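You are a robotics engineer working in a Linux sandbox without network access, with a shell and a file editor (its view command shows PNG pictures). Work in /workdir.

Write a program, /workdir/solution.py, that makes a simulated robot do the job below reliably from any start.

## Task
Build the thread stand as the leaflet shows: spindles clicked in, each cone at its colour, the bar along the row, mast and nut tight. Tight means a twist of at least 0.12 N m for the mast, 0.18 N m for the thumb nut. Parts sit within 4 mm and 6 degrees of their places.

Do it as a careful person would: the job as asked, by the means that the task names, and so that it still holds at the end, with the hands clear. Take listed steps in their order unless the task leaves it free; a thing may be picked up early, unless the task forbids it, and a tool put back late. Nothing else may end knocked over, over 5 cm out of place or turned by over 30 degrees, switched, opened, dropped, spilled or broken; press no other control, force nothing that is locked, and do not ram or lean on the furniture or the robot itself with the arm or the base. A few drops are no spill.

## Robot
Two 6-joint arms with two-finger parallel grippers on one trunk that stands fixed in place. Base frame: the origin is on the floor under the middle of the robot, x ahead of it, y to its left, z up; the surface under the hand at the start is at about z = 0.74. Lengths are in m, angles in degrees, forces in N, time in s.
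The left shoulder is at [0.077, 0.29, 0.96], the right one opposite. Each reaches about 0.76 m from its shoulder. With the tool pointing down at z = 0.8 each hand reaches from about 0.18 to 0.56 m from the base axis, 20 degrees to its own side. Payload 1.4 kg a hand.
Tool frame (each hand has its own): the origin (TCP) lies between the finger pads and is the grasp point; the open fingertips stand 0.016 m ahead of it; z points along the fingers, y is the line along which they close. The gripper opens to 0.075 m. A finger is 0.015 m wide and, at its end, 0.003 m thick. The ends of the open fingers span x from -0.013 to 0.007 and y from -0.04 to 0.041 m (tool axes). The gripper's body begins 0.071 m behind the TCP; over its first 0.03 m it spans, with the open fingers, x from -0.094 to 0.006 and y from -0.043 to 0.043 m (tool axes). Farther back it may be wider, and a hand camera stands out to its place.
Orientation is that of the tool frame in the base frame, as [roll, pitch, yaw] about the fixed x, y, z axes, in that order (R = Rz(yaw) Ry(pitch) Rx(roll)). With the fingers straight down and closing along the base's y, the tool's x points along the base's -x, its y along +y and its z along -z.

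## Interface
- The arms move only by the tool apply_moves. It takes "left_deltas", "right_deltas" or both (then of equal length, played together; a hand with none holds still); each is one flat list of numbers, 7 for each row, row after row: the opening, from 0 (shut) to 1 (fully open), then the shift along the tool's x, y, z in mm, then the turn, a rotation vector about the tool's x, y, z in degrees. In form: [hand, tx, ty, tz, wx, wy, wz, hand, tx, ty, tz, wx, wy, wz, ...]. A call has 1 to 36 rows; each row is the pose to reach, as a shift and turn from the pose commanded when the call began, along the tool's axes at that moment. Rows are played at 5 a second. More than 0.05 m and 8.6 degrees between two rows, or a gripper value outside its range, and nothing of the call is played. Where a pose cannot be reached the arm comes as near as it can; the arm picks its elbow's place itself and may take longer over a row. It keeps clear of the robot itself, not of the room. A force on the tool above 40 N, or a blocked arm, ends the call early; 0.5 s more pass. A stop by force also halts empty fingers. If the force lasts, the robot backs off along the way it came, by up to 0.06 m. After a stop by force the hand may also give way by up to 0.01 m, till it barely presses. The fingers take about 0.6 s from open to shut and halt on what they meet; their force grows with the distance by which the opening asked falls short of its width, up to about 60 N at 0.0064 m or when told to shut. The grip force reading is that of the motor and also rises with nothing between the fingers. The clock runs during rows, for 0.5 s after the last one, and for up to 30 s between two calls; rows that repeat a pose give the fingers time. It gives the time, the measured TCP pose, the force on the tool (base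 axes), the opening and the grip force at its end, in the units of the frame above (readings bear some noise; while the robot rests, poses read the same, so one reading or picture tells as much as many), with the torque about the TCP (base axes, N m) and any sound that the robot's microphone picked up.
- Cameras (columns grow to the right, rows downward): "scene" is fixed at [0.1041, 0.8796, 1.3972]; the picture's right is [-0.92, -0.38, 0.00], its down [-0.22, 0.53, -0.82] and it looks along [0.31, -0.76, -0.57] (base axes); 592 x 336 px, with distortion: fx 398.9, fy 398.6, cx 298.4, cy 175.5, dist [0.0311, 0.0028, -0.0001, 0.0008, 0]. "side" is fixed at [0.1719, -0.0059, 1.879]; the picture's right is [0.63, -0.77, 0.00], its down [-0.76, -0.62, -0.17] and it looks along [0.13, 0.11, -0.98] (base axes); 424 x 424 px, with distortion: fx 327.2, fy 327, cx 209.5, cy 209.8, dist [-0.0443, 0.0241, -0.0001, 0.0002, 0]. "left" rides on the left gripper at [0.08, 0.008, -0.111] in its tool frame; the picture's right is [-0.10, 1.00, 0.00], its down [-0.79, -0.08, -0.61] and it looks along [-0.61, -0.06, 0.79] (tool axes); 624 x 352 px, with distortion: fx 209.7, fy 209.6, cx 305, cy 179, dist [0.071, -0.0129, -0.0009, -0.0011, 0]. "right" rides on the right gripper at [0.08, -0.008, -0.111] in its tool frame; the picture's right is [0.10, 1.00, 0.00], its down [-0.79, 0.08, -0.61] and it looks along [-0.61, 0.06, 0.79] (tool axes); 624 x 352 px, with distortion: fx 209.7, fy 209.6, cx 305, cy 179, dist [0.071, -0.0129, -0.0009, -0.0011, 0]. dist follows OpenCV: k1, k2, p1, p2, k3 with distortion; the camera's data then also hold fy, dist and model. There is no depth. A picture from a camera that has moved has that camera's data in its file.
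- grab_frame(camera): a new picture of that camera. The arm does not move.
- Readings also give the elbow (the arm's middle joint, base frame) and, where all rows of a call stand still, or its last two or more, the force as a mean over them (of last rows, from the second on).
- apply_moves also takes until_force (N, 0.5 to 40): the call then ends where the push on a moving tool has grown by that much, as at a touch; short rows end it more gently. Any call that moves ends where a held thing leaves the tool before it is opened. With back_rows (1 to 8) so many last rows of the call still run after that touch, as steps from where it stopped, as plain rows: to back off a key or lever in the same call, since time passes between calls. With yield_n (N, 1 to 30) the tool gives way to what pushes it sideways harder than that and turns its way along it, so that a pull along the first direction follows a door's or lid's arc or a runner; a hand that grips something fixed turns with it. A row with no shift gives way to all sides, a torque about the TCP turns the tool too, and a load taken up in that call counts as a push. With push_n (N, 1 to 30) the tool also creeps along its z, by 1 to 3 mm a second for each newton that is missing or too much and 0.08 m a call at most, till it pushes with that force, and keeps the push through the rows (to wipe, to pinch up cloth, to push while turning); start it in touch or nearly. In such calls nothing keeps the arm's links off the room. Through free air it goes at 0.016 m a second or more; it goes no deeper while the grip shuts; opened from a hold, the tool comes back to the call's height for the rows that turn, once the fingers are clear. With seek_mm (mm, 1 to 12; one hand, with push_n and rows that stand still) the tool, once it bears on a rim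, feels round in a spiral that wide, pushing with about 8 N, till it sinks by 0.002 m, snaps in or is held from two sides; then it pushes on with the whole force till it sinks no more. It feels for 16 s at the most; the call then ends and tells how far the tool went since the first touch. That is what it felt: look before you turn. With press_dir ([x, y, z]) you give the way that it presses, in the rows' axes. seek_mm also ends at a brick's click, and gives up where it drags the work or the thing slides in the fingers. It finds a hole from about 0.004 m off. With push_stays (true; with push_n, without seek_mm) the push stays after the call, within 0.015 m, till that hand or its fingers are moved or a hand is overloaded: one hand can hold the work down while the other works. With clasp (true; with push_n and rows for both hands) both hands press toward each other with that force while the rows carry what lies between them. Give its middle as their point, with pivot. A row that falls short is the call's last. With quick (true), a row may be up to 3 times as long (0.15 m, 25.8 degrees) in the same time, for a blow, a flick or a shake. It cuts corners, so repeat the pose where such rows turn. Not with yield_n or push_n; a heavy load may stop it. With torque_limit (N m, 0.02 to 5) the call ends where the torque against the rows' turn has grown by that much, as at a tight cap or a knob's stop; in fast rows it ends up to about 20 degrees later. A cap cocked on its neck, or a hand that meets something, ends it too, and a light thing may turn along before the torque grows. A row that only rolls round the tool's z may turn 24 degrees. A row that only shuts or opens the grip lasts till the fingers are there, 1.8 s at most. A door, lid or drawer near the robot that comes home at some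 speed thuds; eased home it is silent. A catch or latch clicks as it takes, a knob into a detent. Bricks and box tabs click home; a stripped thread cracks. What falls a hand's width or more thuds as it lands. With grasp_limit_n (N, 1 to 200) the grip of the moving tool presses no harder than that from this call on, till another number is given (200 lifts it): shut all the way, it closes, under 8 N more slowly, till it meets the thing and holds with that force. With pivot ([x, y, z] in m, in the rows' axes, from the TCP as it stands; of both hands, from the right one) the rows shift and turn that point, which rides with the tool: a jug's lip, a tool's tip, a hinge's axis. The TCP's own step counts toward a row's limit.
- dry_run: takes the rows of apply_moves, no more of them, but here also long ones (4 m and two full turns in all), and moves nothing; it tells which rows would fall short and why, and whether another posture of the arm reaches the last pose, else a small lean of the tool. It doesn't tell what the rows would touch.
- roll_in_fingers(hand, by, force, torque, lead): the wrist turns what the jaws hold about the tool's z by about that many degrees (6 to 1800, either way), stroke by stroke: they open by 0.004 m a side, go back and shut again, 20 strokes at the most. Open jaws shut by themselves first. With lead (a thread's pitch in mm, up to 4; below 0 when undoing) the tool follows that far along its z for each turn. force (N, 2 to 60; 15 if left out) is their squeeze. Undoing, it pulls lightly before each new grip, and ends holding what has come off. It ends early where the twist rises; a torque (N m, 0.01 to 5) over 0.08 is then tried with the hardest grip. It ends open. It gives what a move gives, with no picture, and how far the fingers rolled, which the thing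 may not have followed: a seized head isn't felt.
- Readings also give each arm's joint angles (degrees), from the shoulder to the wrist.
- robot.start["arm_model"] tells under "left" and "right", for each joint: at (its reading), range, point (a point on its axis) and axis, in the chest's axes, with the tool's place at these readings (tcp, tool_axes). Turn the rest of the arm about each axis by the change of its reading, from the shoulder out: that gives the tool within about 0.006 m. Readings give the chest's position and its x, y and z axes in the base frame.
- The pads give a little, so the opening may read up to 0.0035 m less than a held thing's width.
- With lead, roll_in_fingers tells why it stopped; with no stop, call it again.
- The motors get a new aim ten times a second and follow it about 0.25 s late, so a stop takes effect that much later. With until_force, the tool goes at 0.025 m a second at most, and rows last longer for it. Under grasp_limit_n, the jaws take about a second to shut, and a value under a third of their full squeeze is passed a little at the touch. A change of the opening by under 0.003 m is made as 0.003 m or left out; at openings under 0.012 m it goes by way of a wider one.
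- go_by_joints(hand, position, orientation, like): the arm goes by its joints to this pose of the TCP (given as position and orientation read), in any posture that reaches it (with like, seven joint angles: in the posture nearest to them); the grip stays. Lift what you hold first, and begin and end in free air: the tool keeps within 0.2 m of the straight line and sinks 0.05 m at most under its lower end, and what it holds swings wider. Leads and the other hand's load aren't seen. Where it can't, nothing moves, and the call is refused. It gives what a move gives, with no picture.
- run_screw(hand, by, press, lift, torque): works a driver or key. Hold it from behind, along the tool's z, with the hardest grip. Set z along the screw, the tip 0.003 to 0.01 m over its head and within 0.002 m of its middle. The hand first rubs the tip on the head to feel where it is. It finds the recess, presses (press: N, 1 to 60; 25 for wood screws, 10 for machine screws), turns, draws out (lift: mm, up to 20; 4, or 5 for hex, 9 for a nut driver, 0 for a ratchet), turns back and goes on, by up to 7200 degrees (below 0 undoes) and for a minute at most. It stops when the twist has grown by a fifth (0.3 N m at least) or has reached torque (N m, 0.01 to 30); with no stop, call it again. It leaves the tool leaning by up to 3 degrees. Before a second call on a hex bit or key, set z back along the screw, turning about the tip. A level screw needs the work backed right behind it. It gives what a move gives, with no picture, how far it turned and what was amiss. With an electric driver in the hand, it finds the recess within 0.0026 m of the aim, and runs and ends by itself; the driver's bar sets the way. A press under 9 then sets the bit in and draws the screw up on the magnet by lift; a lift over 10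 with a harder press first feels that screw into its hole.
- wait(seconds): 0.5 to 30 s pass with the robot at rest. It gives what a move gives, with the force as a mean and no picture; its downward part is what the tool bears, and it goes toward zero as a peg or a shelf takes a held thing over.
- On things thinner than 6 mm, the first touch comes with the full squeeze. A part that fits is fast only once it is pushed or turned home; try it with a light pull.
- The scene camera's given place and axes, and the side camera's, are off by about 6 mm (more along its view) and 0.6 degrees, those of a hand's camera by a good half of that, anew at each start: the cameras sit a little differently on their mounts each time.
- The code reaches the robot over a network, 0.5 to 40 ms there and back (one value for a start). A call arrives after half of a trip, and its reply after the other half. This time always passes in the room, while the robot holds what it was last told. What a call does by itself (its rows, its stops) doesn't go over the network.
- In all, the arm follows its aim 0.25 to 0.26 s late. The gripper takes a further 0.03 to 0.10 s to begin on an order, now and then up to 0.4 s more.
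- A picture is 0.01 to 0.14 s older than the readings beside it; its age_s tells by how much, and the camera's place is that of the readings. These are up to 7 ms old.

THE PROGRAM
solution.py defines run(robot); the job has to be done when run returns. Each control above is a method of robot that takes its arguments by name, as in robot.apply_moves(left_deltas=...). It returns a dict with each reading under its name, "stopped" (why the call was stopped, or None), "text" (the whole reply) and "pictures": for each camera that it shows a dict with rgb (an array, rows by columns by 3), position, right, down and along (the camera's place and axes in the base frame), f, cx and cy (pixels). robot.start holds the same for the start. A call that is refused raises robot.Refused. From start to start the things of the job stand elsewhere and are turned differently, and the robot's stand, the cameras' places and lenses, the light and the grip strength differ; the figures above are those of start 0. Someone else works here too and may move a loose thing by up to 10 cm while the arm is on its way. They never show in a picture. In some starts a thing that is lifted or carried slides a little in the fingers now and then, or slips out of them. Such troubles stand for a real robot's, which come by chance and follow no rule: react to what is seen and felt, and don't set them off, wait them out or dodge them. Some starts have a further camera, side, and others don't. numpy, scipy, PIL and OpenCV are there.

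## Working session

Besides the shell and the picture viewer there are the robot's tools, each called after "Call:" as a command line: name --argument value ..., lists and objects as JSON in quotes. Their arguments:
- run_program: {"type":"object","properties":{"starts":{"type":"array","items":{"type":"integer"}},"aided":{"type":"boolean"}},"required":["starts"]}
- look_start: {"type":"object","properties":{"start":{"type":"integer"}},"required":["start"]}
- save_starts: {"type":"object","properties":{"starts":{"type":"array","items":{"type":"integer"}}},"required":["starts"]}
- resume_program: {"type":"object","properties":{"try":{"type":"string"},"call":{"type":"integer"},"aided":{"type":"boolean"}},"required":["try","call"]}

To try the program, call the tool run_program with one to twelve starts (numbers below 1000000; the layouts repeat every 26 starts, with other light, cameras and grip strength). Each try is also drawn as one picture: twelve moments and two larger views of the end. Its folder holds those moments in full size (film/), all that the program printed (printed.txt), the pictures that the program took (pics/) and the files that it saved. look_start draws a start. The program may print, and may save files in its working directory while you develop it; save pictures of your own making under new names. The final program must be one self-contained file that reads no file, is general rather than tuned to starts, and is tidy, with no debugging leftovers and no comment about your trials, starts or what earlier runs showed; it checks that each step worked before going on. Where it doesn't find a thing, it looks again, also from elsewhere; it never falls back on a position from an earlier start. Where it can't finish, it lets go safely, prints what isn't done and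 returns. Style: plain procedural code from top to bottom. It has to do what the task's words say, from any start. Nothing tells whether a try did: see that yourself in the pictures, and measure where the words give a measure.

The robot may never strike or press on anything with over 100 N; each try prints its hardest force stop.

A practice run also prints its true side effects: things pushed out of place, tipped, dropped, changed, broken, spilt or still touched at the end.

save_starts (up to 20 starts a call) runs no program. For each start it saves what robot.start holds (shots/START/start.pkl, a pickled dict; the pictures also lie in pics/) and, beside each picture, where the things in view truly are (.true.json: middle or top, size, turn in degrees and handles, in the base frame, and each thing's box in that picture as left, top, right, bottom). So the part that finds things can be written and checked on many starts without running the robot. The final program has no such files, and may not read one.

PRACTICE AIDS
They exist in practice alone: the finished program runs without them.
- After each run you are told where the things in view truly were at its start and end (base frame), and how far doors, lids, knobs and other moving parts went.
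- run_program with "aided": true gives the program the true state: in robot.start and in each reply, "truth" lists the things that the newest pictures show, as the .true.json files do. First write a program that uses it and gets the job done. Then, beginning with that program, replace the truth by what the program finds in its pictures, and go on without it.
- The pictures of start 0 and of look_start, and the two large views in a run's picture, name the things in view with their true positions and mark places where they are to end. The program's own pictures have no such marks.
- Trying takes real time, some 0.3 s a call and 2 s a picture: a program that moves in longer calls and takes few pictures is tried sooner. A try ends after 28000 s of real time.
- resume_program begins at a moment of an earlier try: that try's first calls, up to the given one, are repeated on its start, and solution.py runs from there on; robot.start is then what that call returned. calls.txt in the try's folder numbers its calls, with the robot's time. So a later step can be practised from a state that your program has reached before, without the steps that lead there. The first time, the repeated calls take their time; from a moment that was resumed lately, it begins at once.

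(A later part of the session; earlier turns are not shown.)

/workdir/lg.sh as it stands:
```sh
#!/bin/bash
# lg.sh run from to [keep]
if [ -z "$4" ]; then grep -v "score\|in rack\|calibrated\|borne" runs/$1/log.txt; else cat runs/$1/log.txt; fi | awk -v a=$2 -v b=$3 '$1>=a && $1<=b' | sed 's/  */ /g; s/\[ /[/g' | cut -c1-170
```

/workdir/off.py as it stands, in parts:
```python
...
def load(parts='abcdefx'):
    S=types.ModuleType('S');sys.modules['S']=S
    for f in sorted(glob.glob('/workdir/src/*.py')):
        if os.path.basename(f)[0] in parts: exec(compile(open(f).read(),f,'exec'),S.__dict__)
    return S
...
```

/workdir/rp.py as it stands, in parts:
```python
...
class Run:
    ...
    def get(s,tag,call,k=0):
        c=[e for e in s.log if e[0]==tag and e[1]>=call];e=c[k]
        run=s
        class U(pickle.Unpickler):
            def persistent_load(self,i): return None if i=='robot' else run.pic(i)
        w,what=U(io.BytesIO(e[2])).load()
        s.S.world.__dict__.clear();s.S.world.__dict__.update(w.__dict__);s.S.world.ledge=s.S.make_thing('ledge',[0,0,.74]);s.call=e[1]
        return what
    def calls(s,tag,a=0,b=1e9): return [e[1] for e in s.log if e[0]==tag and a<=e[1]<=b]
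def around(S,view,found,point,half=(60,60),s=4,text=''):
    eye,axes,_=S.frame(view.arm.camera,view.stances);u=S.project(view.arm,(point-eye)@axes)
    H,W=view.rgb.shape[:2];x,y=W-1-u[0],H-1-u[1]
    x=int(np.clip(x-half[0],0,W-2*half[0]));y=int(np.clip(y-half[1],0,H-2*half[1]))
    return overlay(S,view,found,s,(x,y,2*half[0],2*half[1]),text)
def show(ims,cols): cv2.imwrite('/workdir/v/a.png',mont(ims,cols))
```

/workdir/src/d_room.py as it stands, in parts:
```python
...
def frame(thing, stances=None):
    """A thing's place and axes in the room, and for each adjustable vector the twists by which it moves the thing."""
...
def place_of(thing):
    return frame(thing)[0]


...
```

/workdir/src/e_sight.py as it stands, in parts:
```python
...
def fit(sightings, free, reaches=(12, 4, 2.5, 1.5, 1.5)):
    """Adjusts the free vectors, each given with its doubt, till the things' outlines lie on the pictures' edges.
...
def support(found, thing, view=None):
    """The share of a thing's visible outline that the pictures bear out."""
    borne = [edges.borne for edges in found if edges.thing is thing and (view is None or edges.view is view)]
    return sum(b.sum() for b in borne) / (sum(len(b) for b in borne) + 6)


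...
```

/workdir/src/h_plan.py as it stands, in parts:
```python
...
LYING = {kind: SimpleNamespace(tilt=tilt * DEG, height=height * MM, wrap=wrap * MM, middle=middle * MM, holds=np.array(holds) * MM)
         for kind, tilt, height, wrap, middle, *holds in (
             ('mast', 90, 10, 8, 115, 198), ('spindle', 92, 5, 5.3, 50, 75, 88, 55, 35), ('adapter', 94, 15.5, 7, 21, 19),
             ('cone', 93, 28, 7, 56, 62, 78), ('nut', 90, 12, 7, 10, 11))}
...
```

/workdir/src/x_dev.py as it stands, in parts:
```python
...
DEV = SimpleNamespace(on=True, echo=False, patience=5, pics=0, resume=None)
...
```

View /workdir/v/a.png

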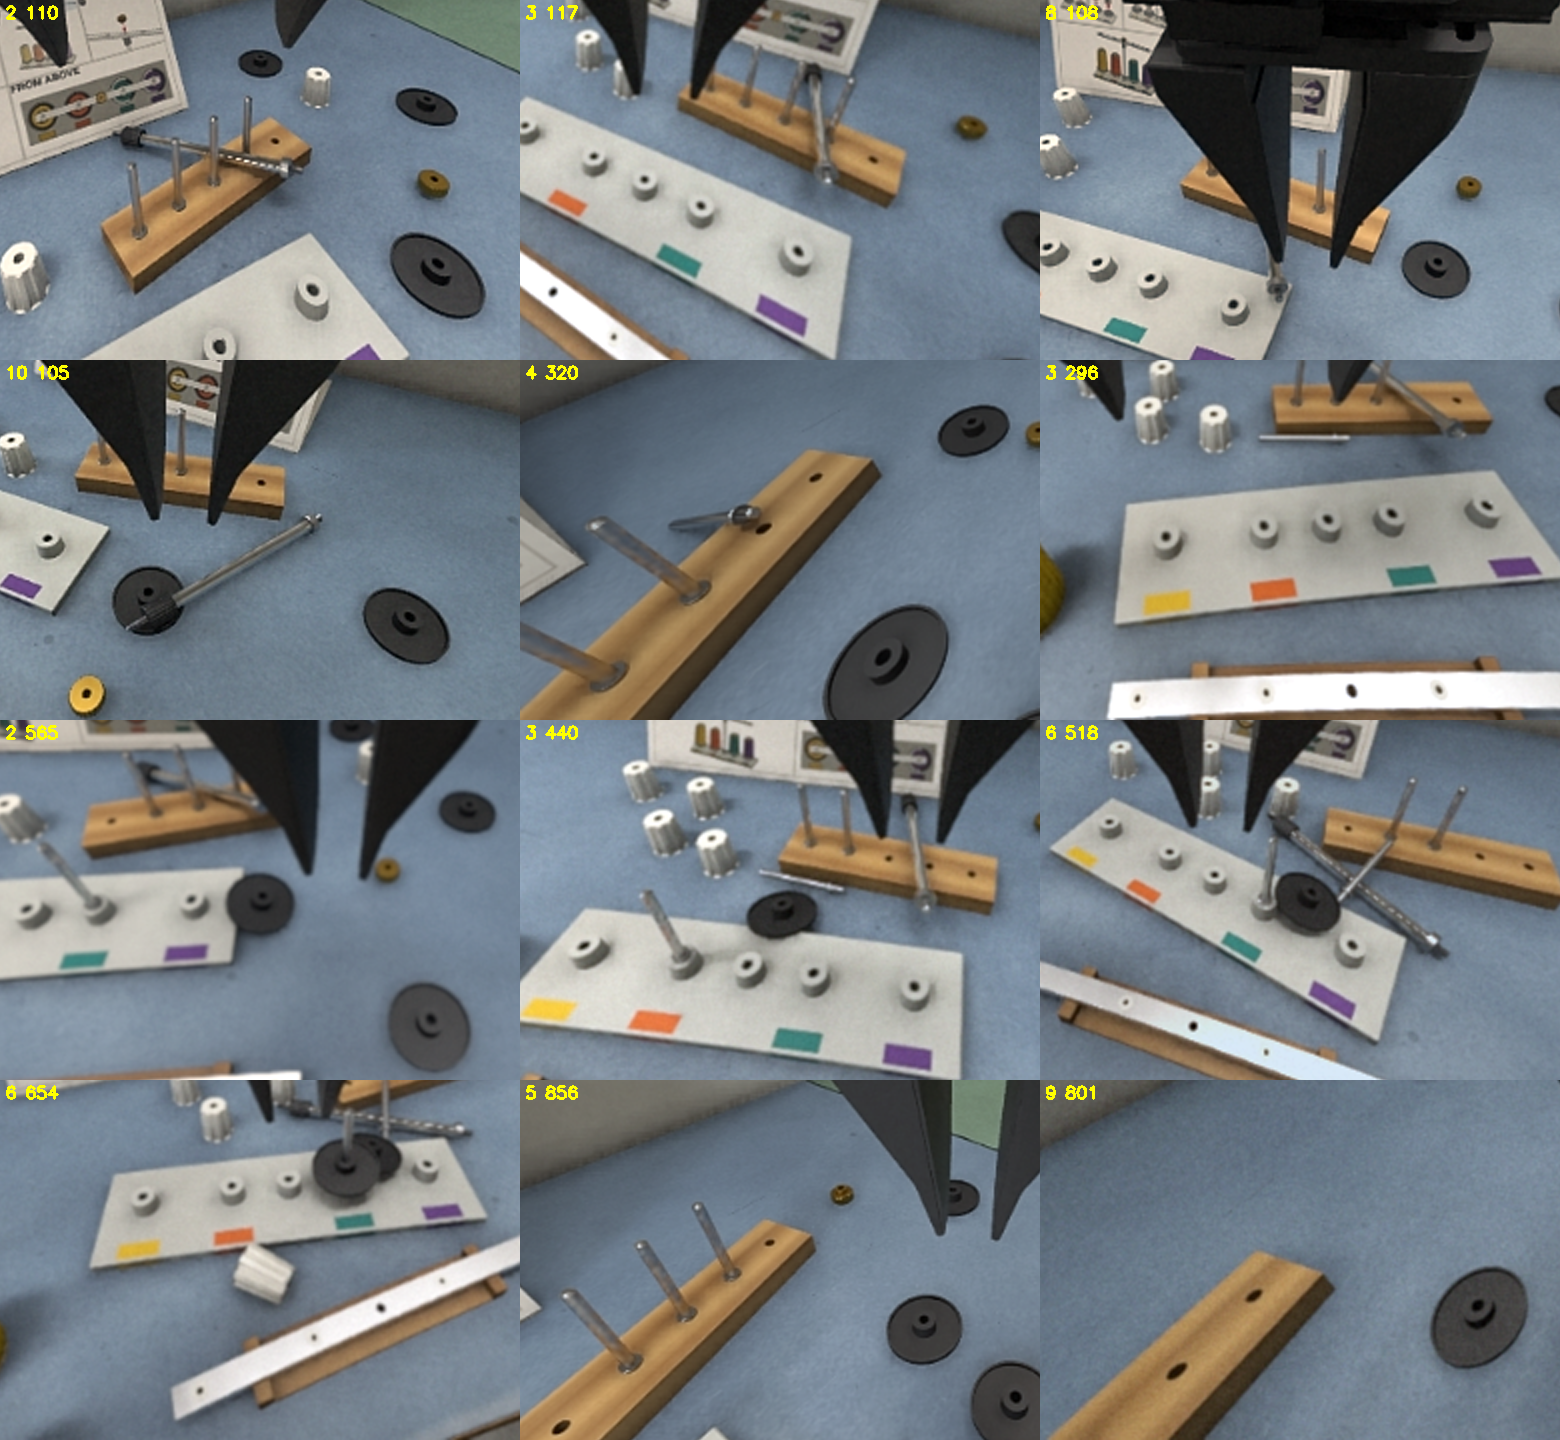

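```bash
cd /workdir; ./lg.sh 050_start0 313 362 | cut -c1-150 | head -24; echo; ./lg.sh 050_start5 404 440 | cut -c1-150| head -16; echo; ./lg.sh 050_start12 383 500 | cut -c1-150 | grep -v steered | head -30; echo; ./lg.sh 050_start8 496 553 | cut -c1-150 | grep -v steered | head -24
```

```text
 313 965.8 plan spindle [538.53 66.37 744.27] -0.14 cost 50.0
 313 965.8 TAKE spindle None left sense -1 at 75 pitch 40 lean 0 draw 0 yaw 295
 316 993.7 at hover [-0.91 -0.05 -0.54]
 318 996.5 at 30 [-0.84 -0.87 0.83]
 320 999.5 at 0 [0.56 -0.82 -0.3 ] [-0.91 -0.76 3.6 ]
 323 1004.6 held 0.0063 [-0.73 0.1 0.19] [-0.2 -0.5 -0.01]
 323 1004.6 SET DOWN spindle [240. -275. 745.] sense -1 yaw 270
 329 1021.2 down [0.85 -2.21 2.39] [-0.5 0.7 1.9 0.07 -0.02 0.02]
 331 1026.3 plan spindle [240. -275. 745.] -0.14 cost 2.9
 331 1026.3 TAKE spindle None right sense 1 at 75 pitch -20 lean 0 draw 0 yaw 90
 336 1047.2 at hover [-5.67 2.56 2.59]
 338 1050.2 at 30 [-1.3 -0.53 -0.01]
 343 1057.9 at 0 [-0.89 -1.42 3.72] [-0.41 -2.86 -3.9 ]
 348 1064.5 at 0 [-0.99 -1.38 3.14] [0.27 -2.87 -3.76]
 353 1070.7 at 0 [-0.41 -1.64 5.26] [0.28 -5.19 -3.26]
 356 1076.0 POSE JUMPS 4 [-0.08 0.02 -0.26] [0.14 1.38 -0. ] [-0.94 -0.04 -0.14] [-0.17 7.76 0.03] [12.04 0.69 1.99 3.09 9.24 10.58 10.58 10.56 10.54 
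 356 1076.0 held 0.0068 [-1.43 -0.04 -0.13] [-0.18 7.56 0.04]
 356 1076.0 ASSEMBLE spindle -0.14 yaw -52 cost inf
 356 1076.0 PRINT setback: the spindle cannot be brought to its seat in this hold
 356 1076.0 SET DOWN spindle [240. -275. 745.] sense 1 yaw 90
 357 1078.7 !! stopped in row 7 (right hand): the held thing left the tool; the commanded pose is now the measured one
 358 1079.4 PRINT setback: stopped in row 7 (right hand): the held thing left the tool; the commanded pose is now the measured one

 404 968.6 plan spindle [343.2 -114.62 746.34] -0.056 cost 5.3
 404 968.6 TAKE spindle None right sense 1 at 75 pitch -20 lean 0 draw 0 yaw -87
 406 978.5 at hover [1.34 3.84 0.49]
 408 981.2 at 30 [-1.51 0.66 -2.27]
 413 988.8 at 0 [1.38 -1.54 1.68] [-2.29 0.85 2.02]
 418 995.0 at 0 [3.08 -1.21 2.5 ] [-1.46 -0.41 1.78]
 423 1001.6 at 0 [0.69 -1.37 3.07] [-2.06 1.39 1.9 ]
 426 1006.9 held 0.0066 [-0.05 0.04 0.25] [-0.45 0.82 0.01]
 426 1006.9 ASSEMBLE spindle -0.056 yaw -63 cost inf
 426 1006.9 PRINT setback: the spindle cannot be brought to its seat in this hold
 426 1006.9 SET DOWN spindle [343.2 -114.62 746.34] sense 1 yaw -87
 432 1020.2 down [-3.16 3.06 -1.1 ] [-1.6 -1.3 4.5 -0.04 -0.01 0.01]
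 434 1025.3 plan spindle [343.2 -114.62 746.34] -0.056 cost 7.5
 434 1025.3 TAKE spindle None right sense 1 at 88 pitch -20 lean 0 draw 0 yaw -87
 436 1029.8 at hover [6.07 -3.53 1.49]
 438 1032.8 at 30 [-5.07 0.89 -5.9 ]

 383 1012.5 plan spindle [455.08 -118.88 744.09] 0.056 cost 50.0
 383 1012.5 TAKE spindle None left sense -1 at 55 pitch 40 lean 0 draw 0 yaw 293
 386 1050.9 at hover [-2.41 4.34 -4.14]
 388 1053.7 at 30 [0.89 -0.33 -1.56]
 390 1056.8 at 0 [-1.43 1.82 -0.23] [-2.03 0.81 -3.9 ]
 392 1058.4 at 0 [0.48 -2.11 -1.17] [-3.13 0.28 -1.65]
 396 1063.0 at 0 [-1.47 1.6 -1.64] [-3.86 -0.09 -3.31]
 399 1068.2 POSE JUMPS 2 [-0.06 0.43 -0.33] [-0.74 -0.63 -0.01] [-0.44 0.25 -12.14] [-0.55 -0.16 -0. ] [2.33 1.94 2.15 1.85 1.67 2.94 1. 0.6 -0.09]
 399 1068.2 held 0.0067 [-0.59 0.4 -7.86] [-0.71 -0.33 -0.03]
 399 1068.2 SET DOWN spindle [357.5 264.95 745. ] sense -1 yaw 60
 407 1094.0 down [1.07 -0.5 2.63] [-2.4 0.7 6.4 -0.08 0.07 0.05]
 409 1099.0 plan spindle [357.5 264.95 745. ] 0.056 cost 7.1
 409 1099.0 TAKE spindle None left sense 1 at 75 pitch -20 lean 0 draw 0 yaw -120
 412 1111.4 at hover [0.72 2.73 1.4 ]
 414 1114.4 at 30 [-1.74 1.69 2.25]
 419 1122.7 at 0 [-2.3 -0.35 2.92] [-1.61 3.12 3.59]
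 424 1128.9 at 0 [-2.31 -0.26 3.71] [-1.76 3.37 3.85]
 429 1135.9 at 0 [-3.42 0.16 3.13] [-2.6 4.99 3.56]
 432 1141.2 held 0.0067 [-0.76 -0. -0.56] [0.31 2.45 -0.02]
 432 1141.2 ASSEMBLE spindle 0.056 yaw -163 cost inf
 432 1141.2 PRINT setback: the spindle cannot be brought to its seat in this hold
 432 1141.2 SET DOWN spindle [357.5 264.95 745. ] sense 1 yaw -120
 439 1155.9 down [2.44 2.86 -0.26] [-1.6 -1.4 4.5 -0.06 -0.04 -0.05]
 441 1160.9 plan spindle [357.5 264.95 745. ] 0.056 cost 9.1
 441 1160.9 TAKE spindle None left sense 1 at 75 pitch -20 lean 0 draw 0 yaw -120
 443 1165.0 at hover [-5.54 0.58 -2.09]
 445 1167.8 at 30 [-0.12 3.29 0.18]
 450 1175.3 at 0 [-1.6 1.18 5.05] [2.79 3.32 -3.8 ]
 455 1182.3 at 0 [-1.69 1.28 5.15] [3.83 3.09 -3.99]
 460 1189.2 at 0 [-1.92 1.21 5.17] [3.93 3.09 -4.21]

 496 1572.0 plan spindle [381.42 -34.37 759.26] -0.056 cost 50.0
 496 1572.0 TAKE spindle None right sense 1 at 75 pitch 0 lean 0 draw 0 yaw 125
 499 1600.9 at hover [-0.55 4.42 2.2 ]
 501 1603.8 at 30 [1.4 -1.27 -1.67]
 503 1606.8 at 0 [0.58 -0.48 1.05] [0.67 -0.77 -0.51]
 506 1612.0 POSE JUMPS 4 [-0.21 0.11 -0. ] [-0. 0.27 -0. ] [-0.58 0.03 1.04] [-0.07 5.65 0.01] [12.44 6.43 6.32 10.82 10.8 10.9 10.87 10.86 10.93 10.8
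 506 1612.0 held 0.0067 [-0.52 0.04 1.05] [-0.06 5.13 0.01]
 506 1612.0 SET DOWN spindle [255.05 -337.5 745. ] sense 1 yaw 30
 508 1618.4 POSE JUMPS 4 [0.16 -0.2 1.13] [-0.1 4.73 0.01] [2.24 -0.18 1.02] [0.08 -2.5 -0.02] [10.05 9.93 10.41 11.5 11.63 11.63 11.63 11.64 11.64 8.
 512 1628.8 down [-0.44 -0.42 -2.51] [0.2 -0.1 3.9 0.06 -0.12 0.04]
 514 1633.8 plan spindle [255.05 -337.5 745. ] -0.056 cost 6.8
 514 1633.8 TAKE spindle None right sense 1 at 75 pitch -20 lean 0 draw 0 yaw 30
 516 1638.8 at hover [2.1 -0.22 -0.82]
 518 1641.8 at 30 [0.32 -0.25 -1.84]
 522 1647.8 at 0 [-0.56 -0.23 1.49] [-0.16 0.89 -2.8 ]
 525 1653.2 held 0.0067 [1.04 -0.13 -0.2 ] [0.19 -0.01 -0.01]
 525 1653.2 ASSEMBLE spindle -0.056 yaw 36 cost 1.9
 528 1670.1 watcher [-57.13 213.22 117.37] merit 5.3 81
 530 1670.1 way [3.69 3.51 -38.5 ] miss 19.33 askew [2.54 -2.53] hold [1.98 -0.01 0.33] [-0.01 2.47 0. ]
 533 1674.6 way [0.77 1.11 -3.45] miss 2.90 askew [0.78 -0.71] hold [1.18 -0.08 -0.2 ] [-0.01 2.6 -0.01]
 540 1682.4 way [-1.55 -1.54 -4.93] miss 0.25 askew [0.14 -0.27] hold [1.41 -0.09 0.09] [0.08 2.78 -0.01]
 541 1684.9 dip [-0.73 -0.78 -2.25] [-0.1 0.9 0.3]
 544 1687.2 DIPPED spindle [-0.3 0. ] [0.61 1.09 8.39] [-0.3 -1. 0.4]
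 547 1696.0 lowered to 18.5 [0.33 -1.53 -0.05] [-0.9 0.1 -0.7]
```

```bash
cd /workdir; export OMP_NUM_THREADS=1 OPENBLAS_NUM_THREADS=1; ./lg.sh 050_start8 547 560 | cut -c1-150; ./lg.sh 050_start12 560 640 | grep -v "steered\|at 0\|at 30\|at hov" | cut -c1-150 | tail -22; cat > w16.py <<'E'
from rp import *
S=load('abcdefghijx');S.DEV.on=False
ims=[]
for n,c in eval(sys.argv[1]):
    R=Run(n if isinstance(n,str) else '050_start%d'%n,S)
    c=max(R.calls('fit',0,c))
    k=len(R.calls('fit',c,c))-1
    sightings,free,reaches=R.get('fit',c,k)
    found=S.fit(sightings,free,reaches)
    p=sightings[-1][1][-1];pt=S.place_of(p)+S.frame(p)[1][:,2]*S.LYING.get(p.kind,S.LYING['nut']).middle
    ims+=[around(S,v,found,pt,(90,70),3,'%s %d %.2f'%(n,c,S.support(found,p,v))) for v,_ in sightings[-2:]]
show(ims,4)
E
python3 w16.py "[(8,544),(12,630),(3,641),(5,925),(9,1005),(3,690)]"
```

```text
 547 1696.0 lowered to 18.5 [0.33 -1.53 -0.05] [-0.9 0.1 -0.7]
 548 1697.8 press 14 [1.3 1.6 8.2 0.09 -0.11 0.04] []
 549 1699.5 !! stops so far: 1 | stopped in row 4 (right hand): the arm was blocked; the commanded pose is now the measured one
 552 1704.7 pull [-0.11 -0.57 8.03] [0.2 0.3 -0.8]
 553 1707.0 PRINT setback: the spindle has not taken hold
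 553 1707.0 FAILED spindle
 553 1707.0 cpu 393.811799776
 565 1327.7 way [-4.45 6.84 -10.64] miss 4.26 askew [1.04 -0.25] hold [-3.15 -0.05 -1.18] [-0.19 0.9 0.01]
 571 1334.3 way [-0.49 0.97 -9.6 ] miss 2.77 askew [0.05 -1.36] hold [-4.03 -0.03 -1.07] [0.03 0.39 0.01]
 585 1352.7 way [-0.51 6.61 -6.35] miss 4.21 askew [0.99 -2.6 ] hold [-4.52 0.05 -0.68] [0.1 1.7 -0.02]
 599 1371.0 way [0.22 1.44 -6.64] miss 1.56 askew [-0.14 -3.34] hold [-4.49 0.04 -0.96] [0.23 2.25 -0.02]
 601 1374.3 PRINT setback: the spindle cannot be lined up
 602 1376.4 ASSEMBLE spindle 0.056 yaw -13 cost 4.2
 606 1396.1 watcher [-0. -241.48 64.7 ] merit 5.7 66
 608 1396.1 way [2.02 -2.03 -38.67] miss 15.54 askew [-1.04 -2.67] hold [-3.23 -0.07 -0.96] [0.16 5.03 -0. ]
 611 1400.6 way [-3.19 -0.21 -5.72] miss 3.34 askew [0.05 3.18] hold [-4.73 -0.08 -2.17] [0.03 1.52 0.02]
 614 1402.6 way [-4.21 2.04 -10.34] miss 3.17 askew [0.08 -0.34] hold [-4.58 -0.08 -2.24] [0.02 1.76 0.02]
 621 1410.4 way [0.93 3.09 -5.4 ] miss 2.07 askew [-1.04 -2.07] hold [-4.86 -0.02 -1.94] [0.21 2.34 -0. ]
 625 1413.6 way [-2.17 3.02 -8.93] miss 0.85 askew [0.16 1.23] hold [-6.92 0.01 -0.36] [-0.01 -0.59 -0.01]
 626 1416.2 dip [0.9 -0.3 1.36] [-2.3 1. 1.1]
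 627 1418.9 stuck [5.22 -1.78 1.02] [-2.4 1.7 1.7]
 628 1420.2 dip [0.26 0.52 -6.03] [1.4 -0.7 2. ]
 631 1421.9 DIPPED spindle [1. 0.] [-0.13 -1.2 7.64] [-0.5 0.9 -0.9]
 634 1431.1 lowered to 18.5 [0.65 1.15 0.04] [0.8 0.4 -1.2]
 635 1432.6 press 14 [-0.7 1.1 10. 0.01 -0.08 -0.05] []
 636 1433.3 !! left hand out of reach, approached as far as the arm can: row 1 (row 1: the arm would meet the robot's body; short by 0.012 m and 2.0 d
 639 1438.5 pull [0.11 -0.9 9.09] [0.5 1.2 -1.3]
 640 1440.7 PRINT setback: the spindle has not taken hold
 640 1440.7 FAILED spindle
```

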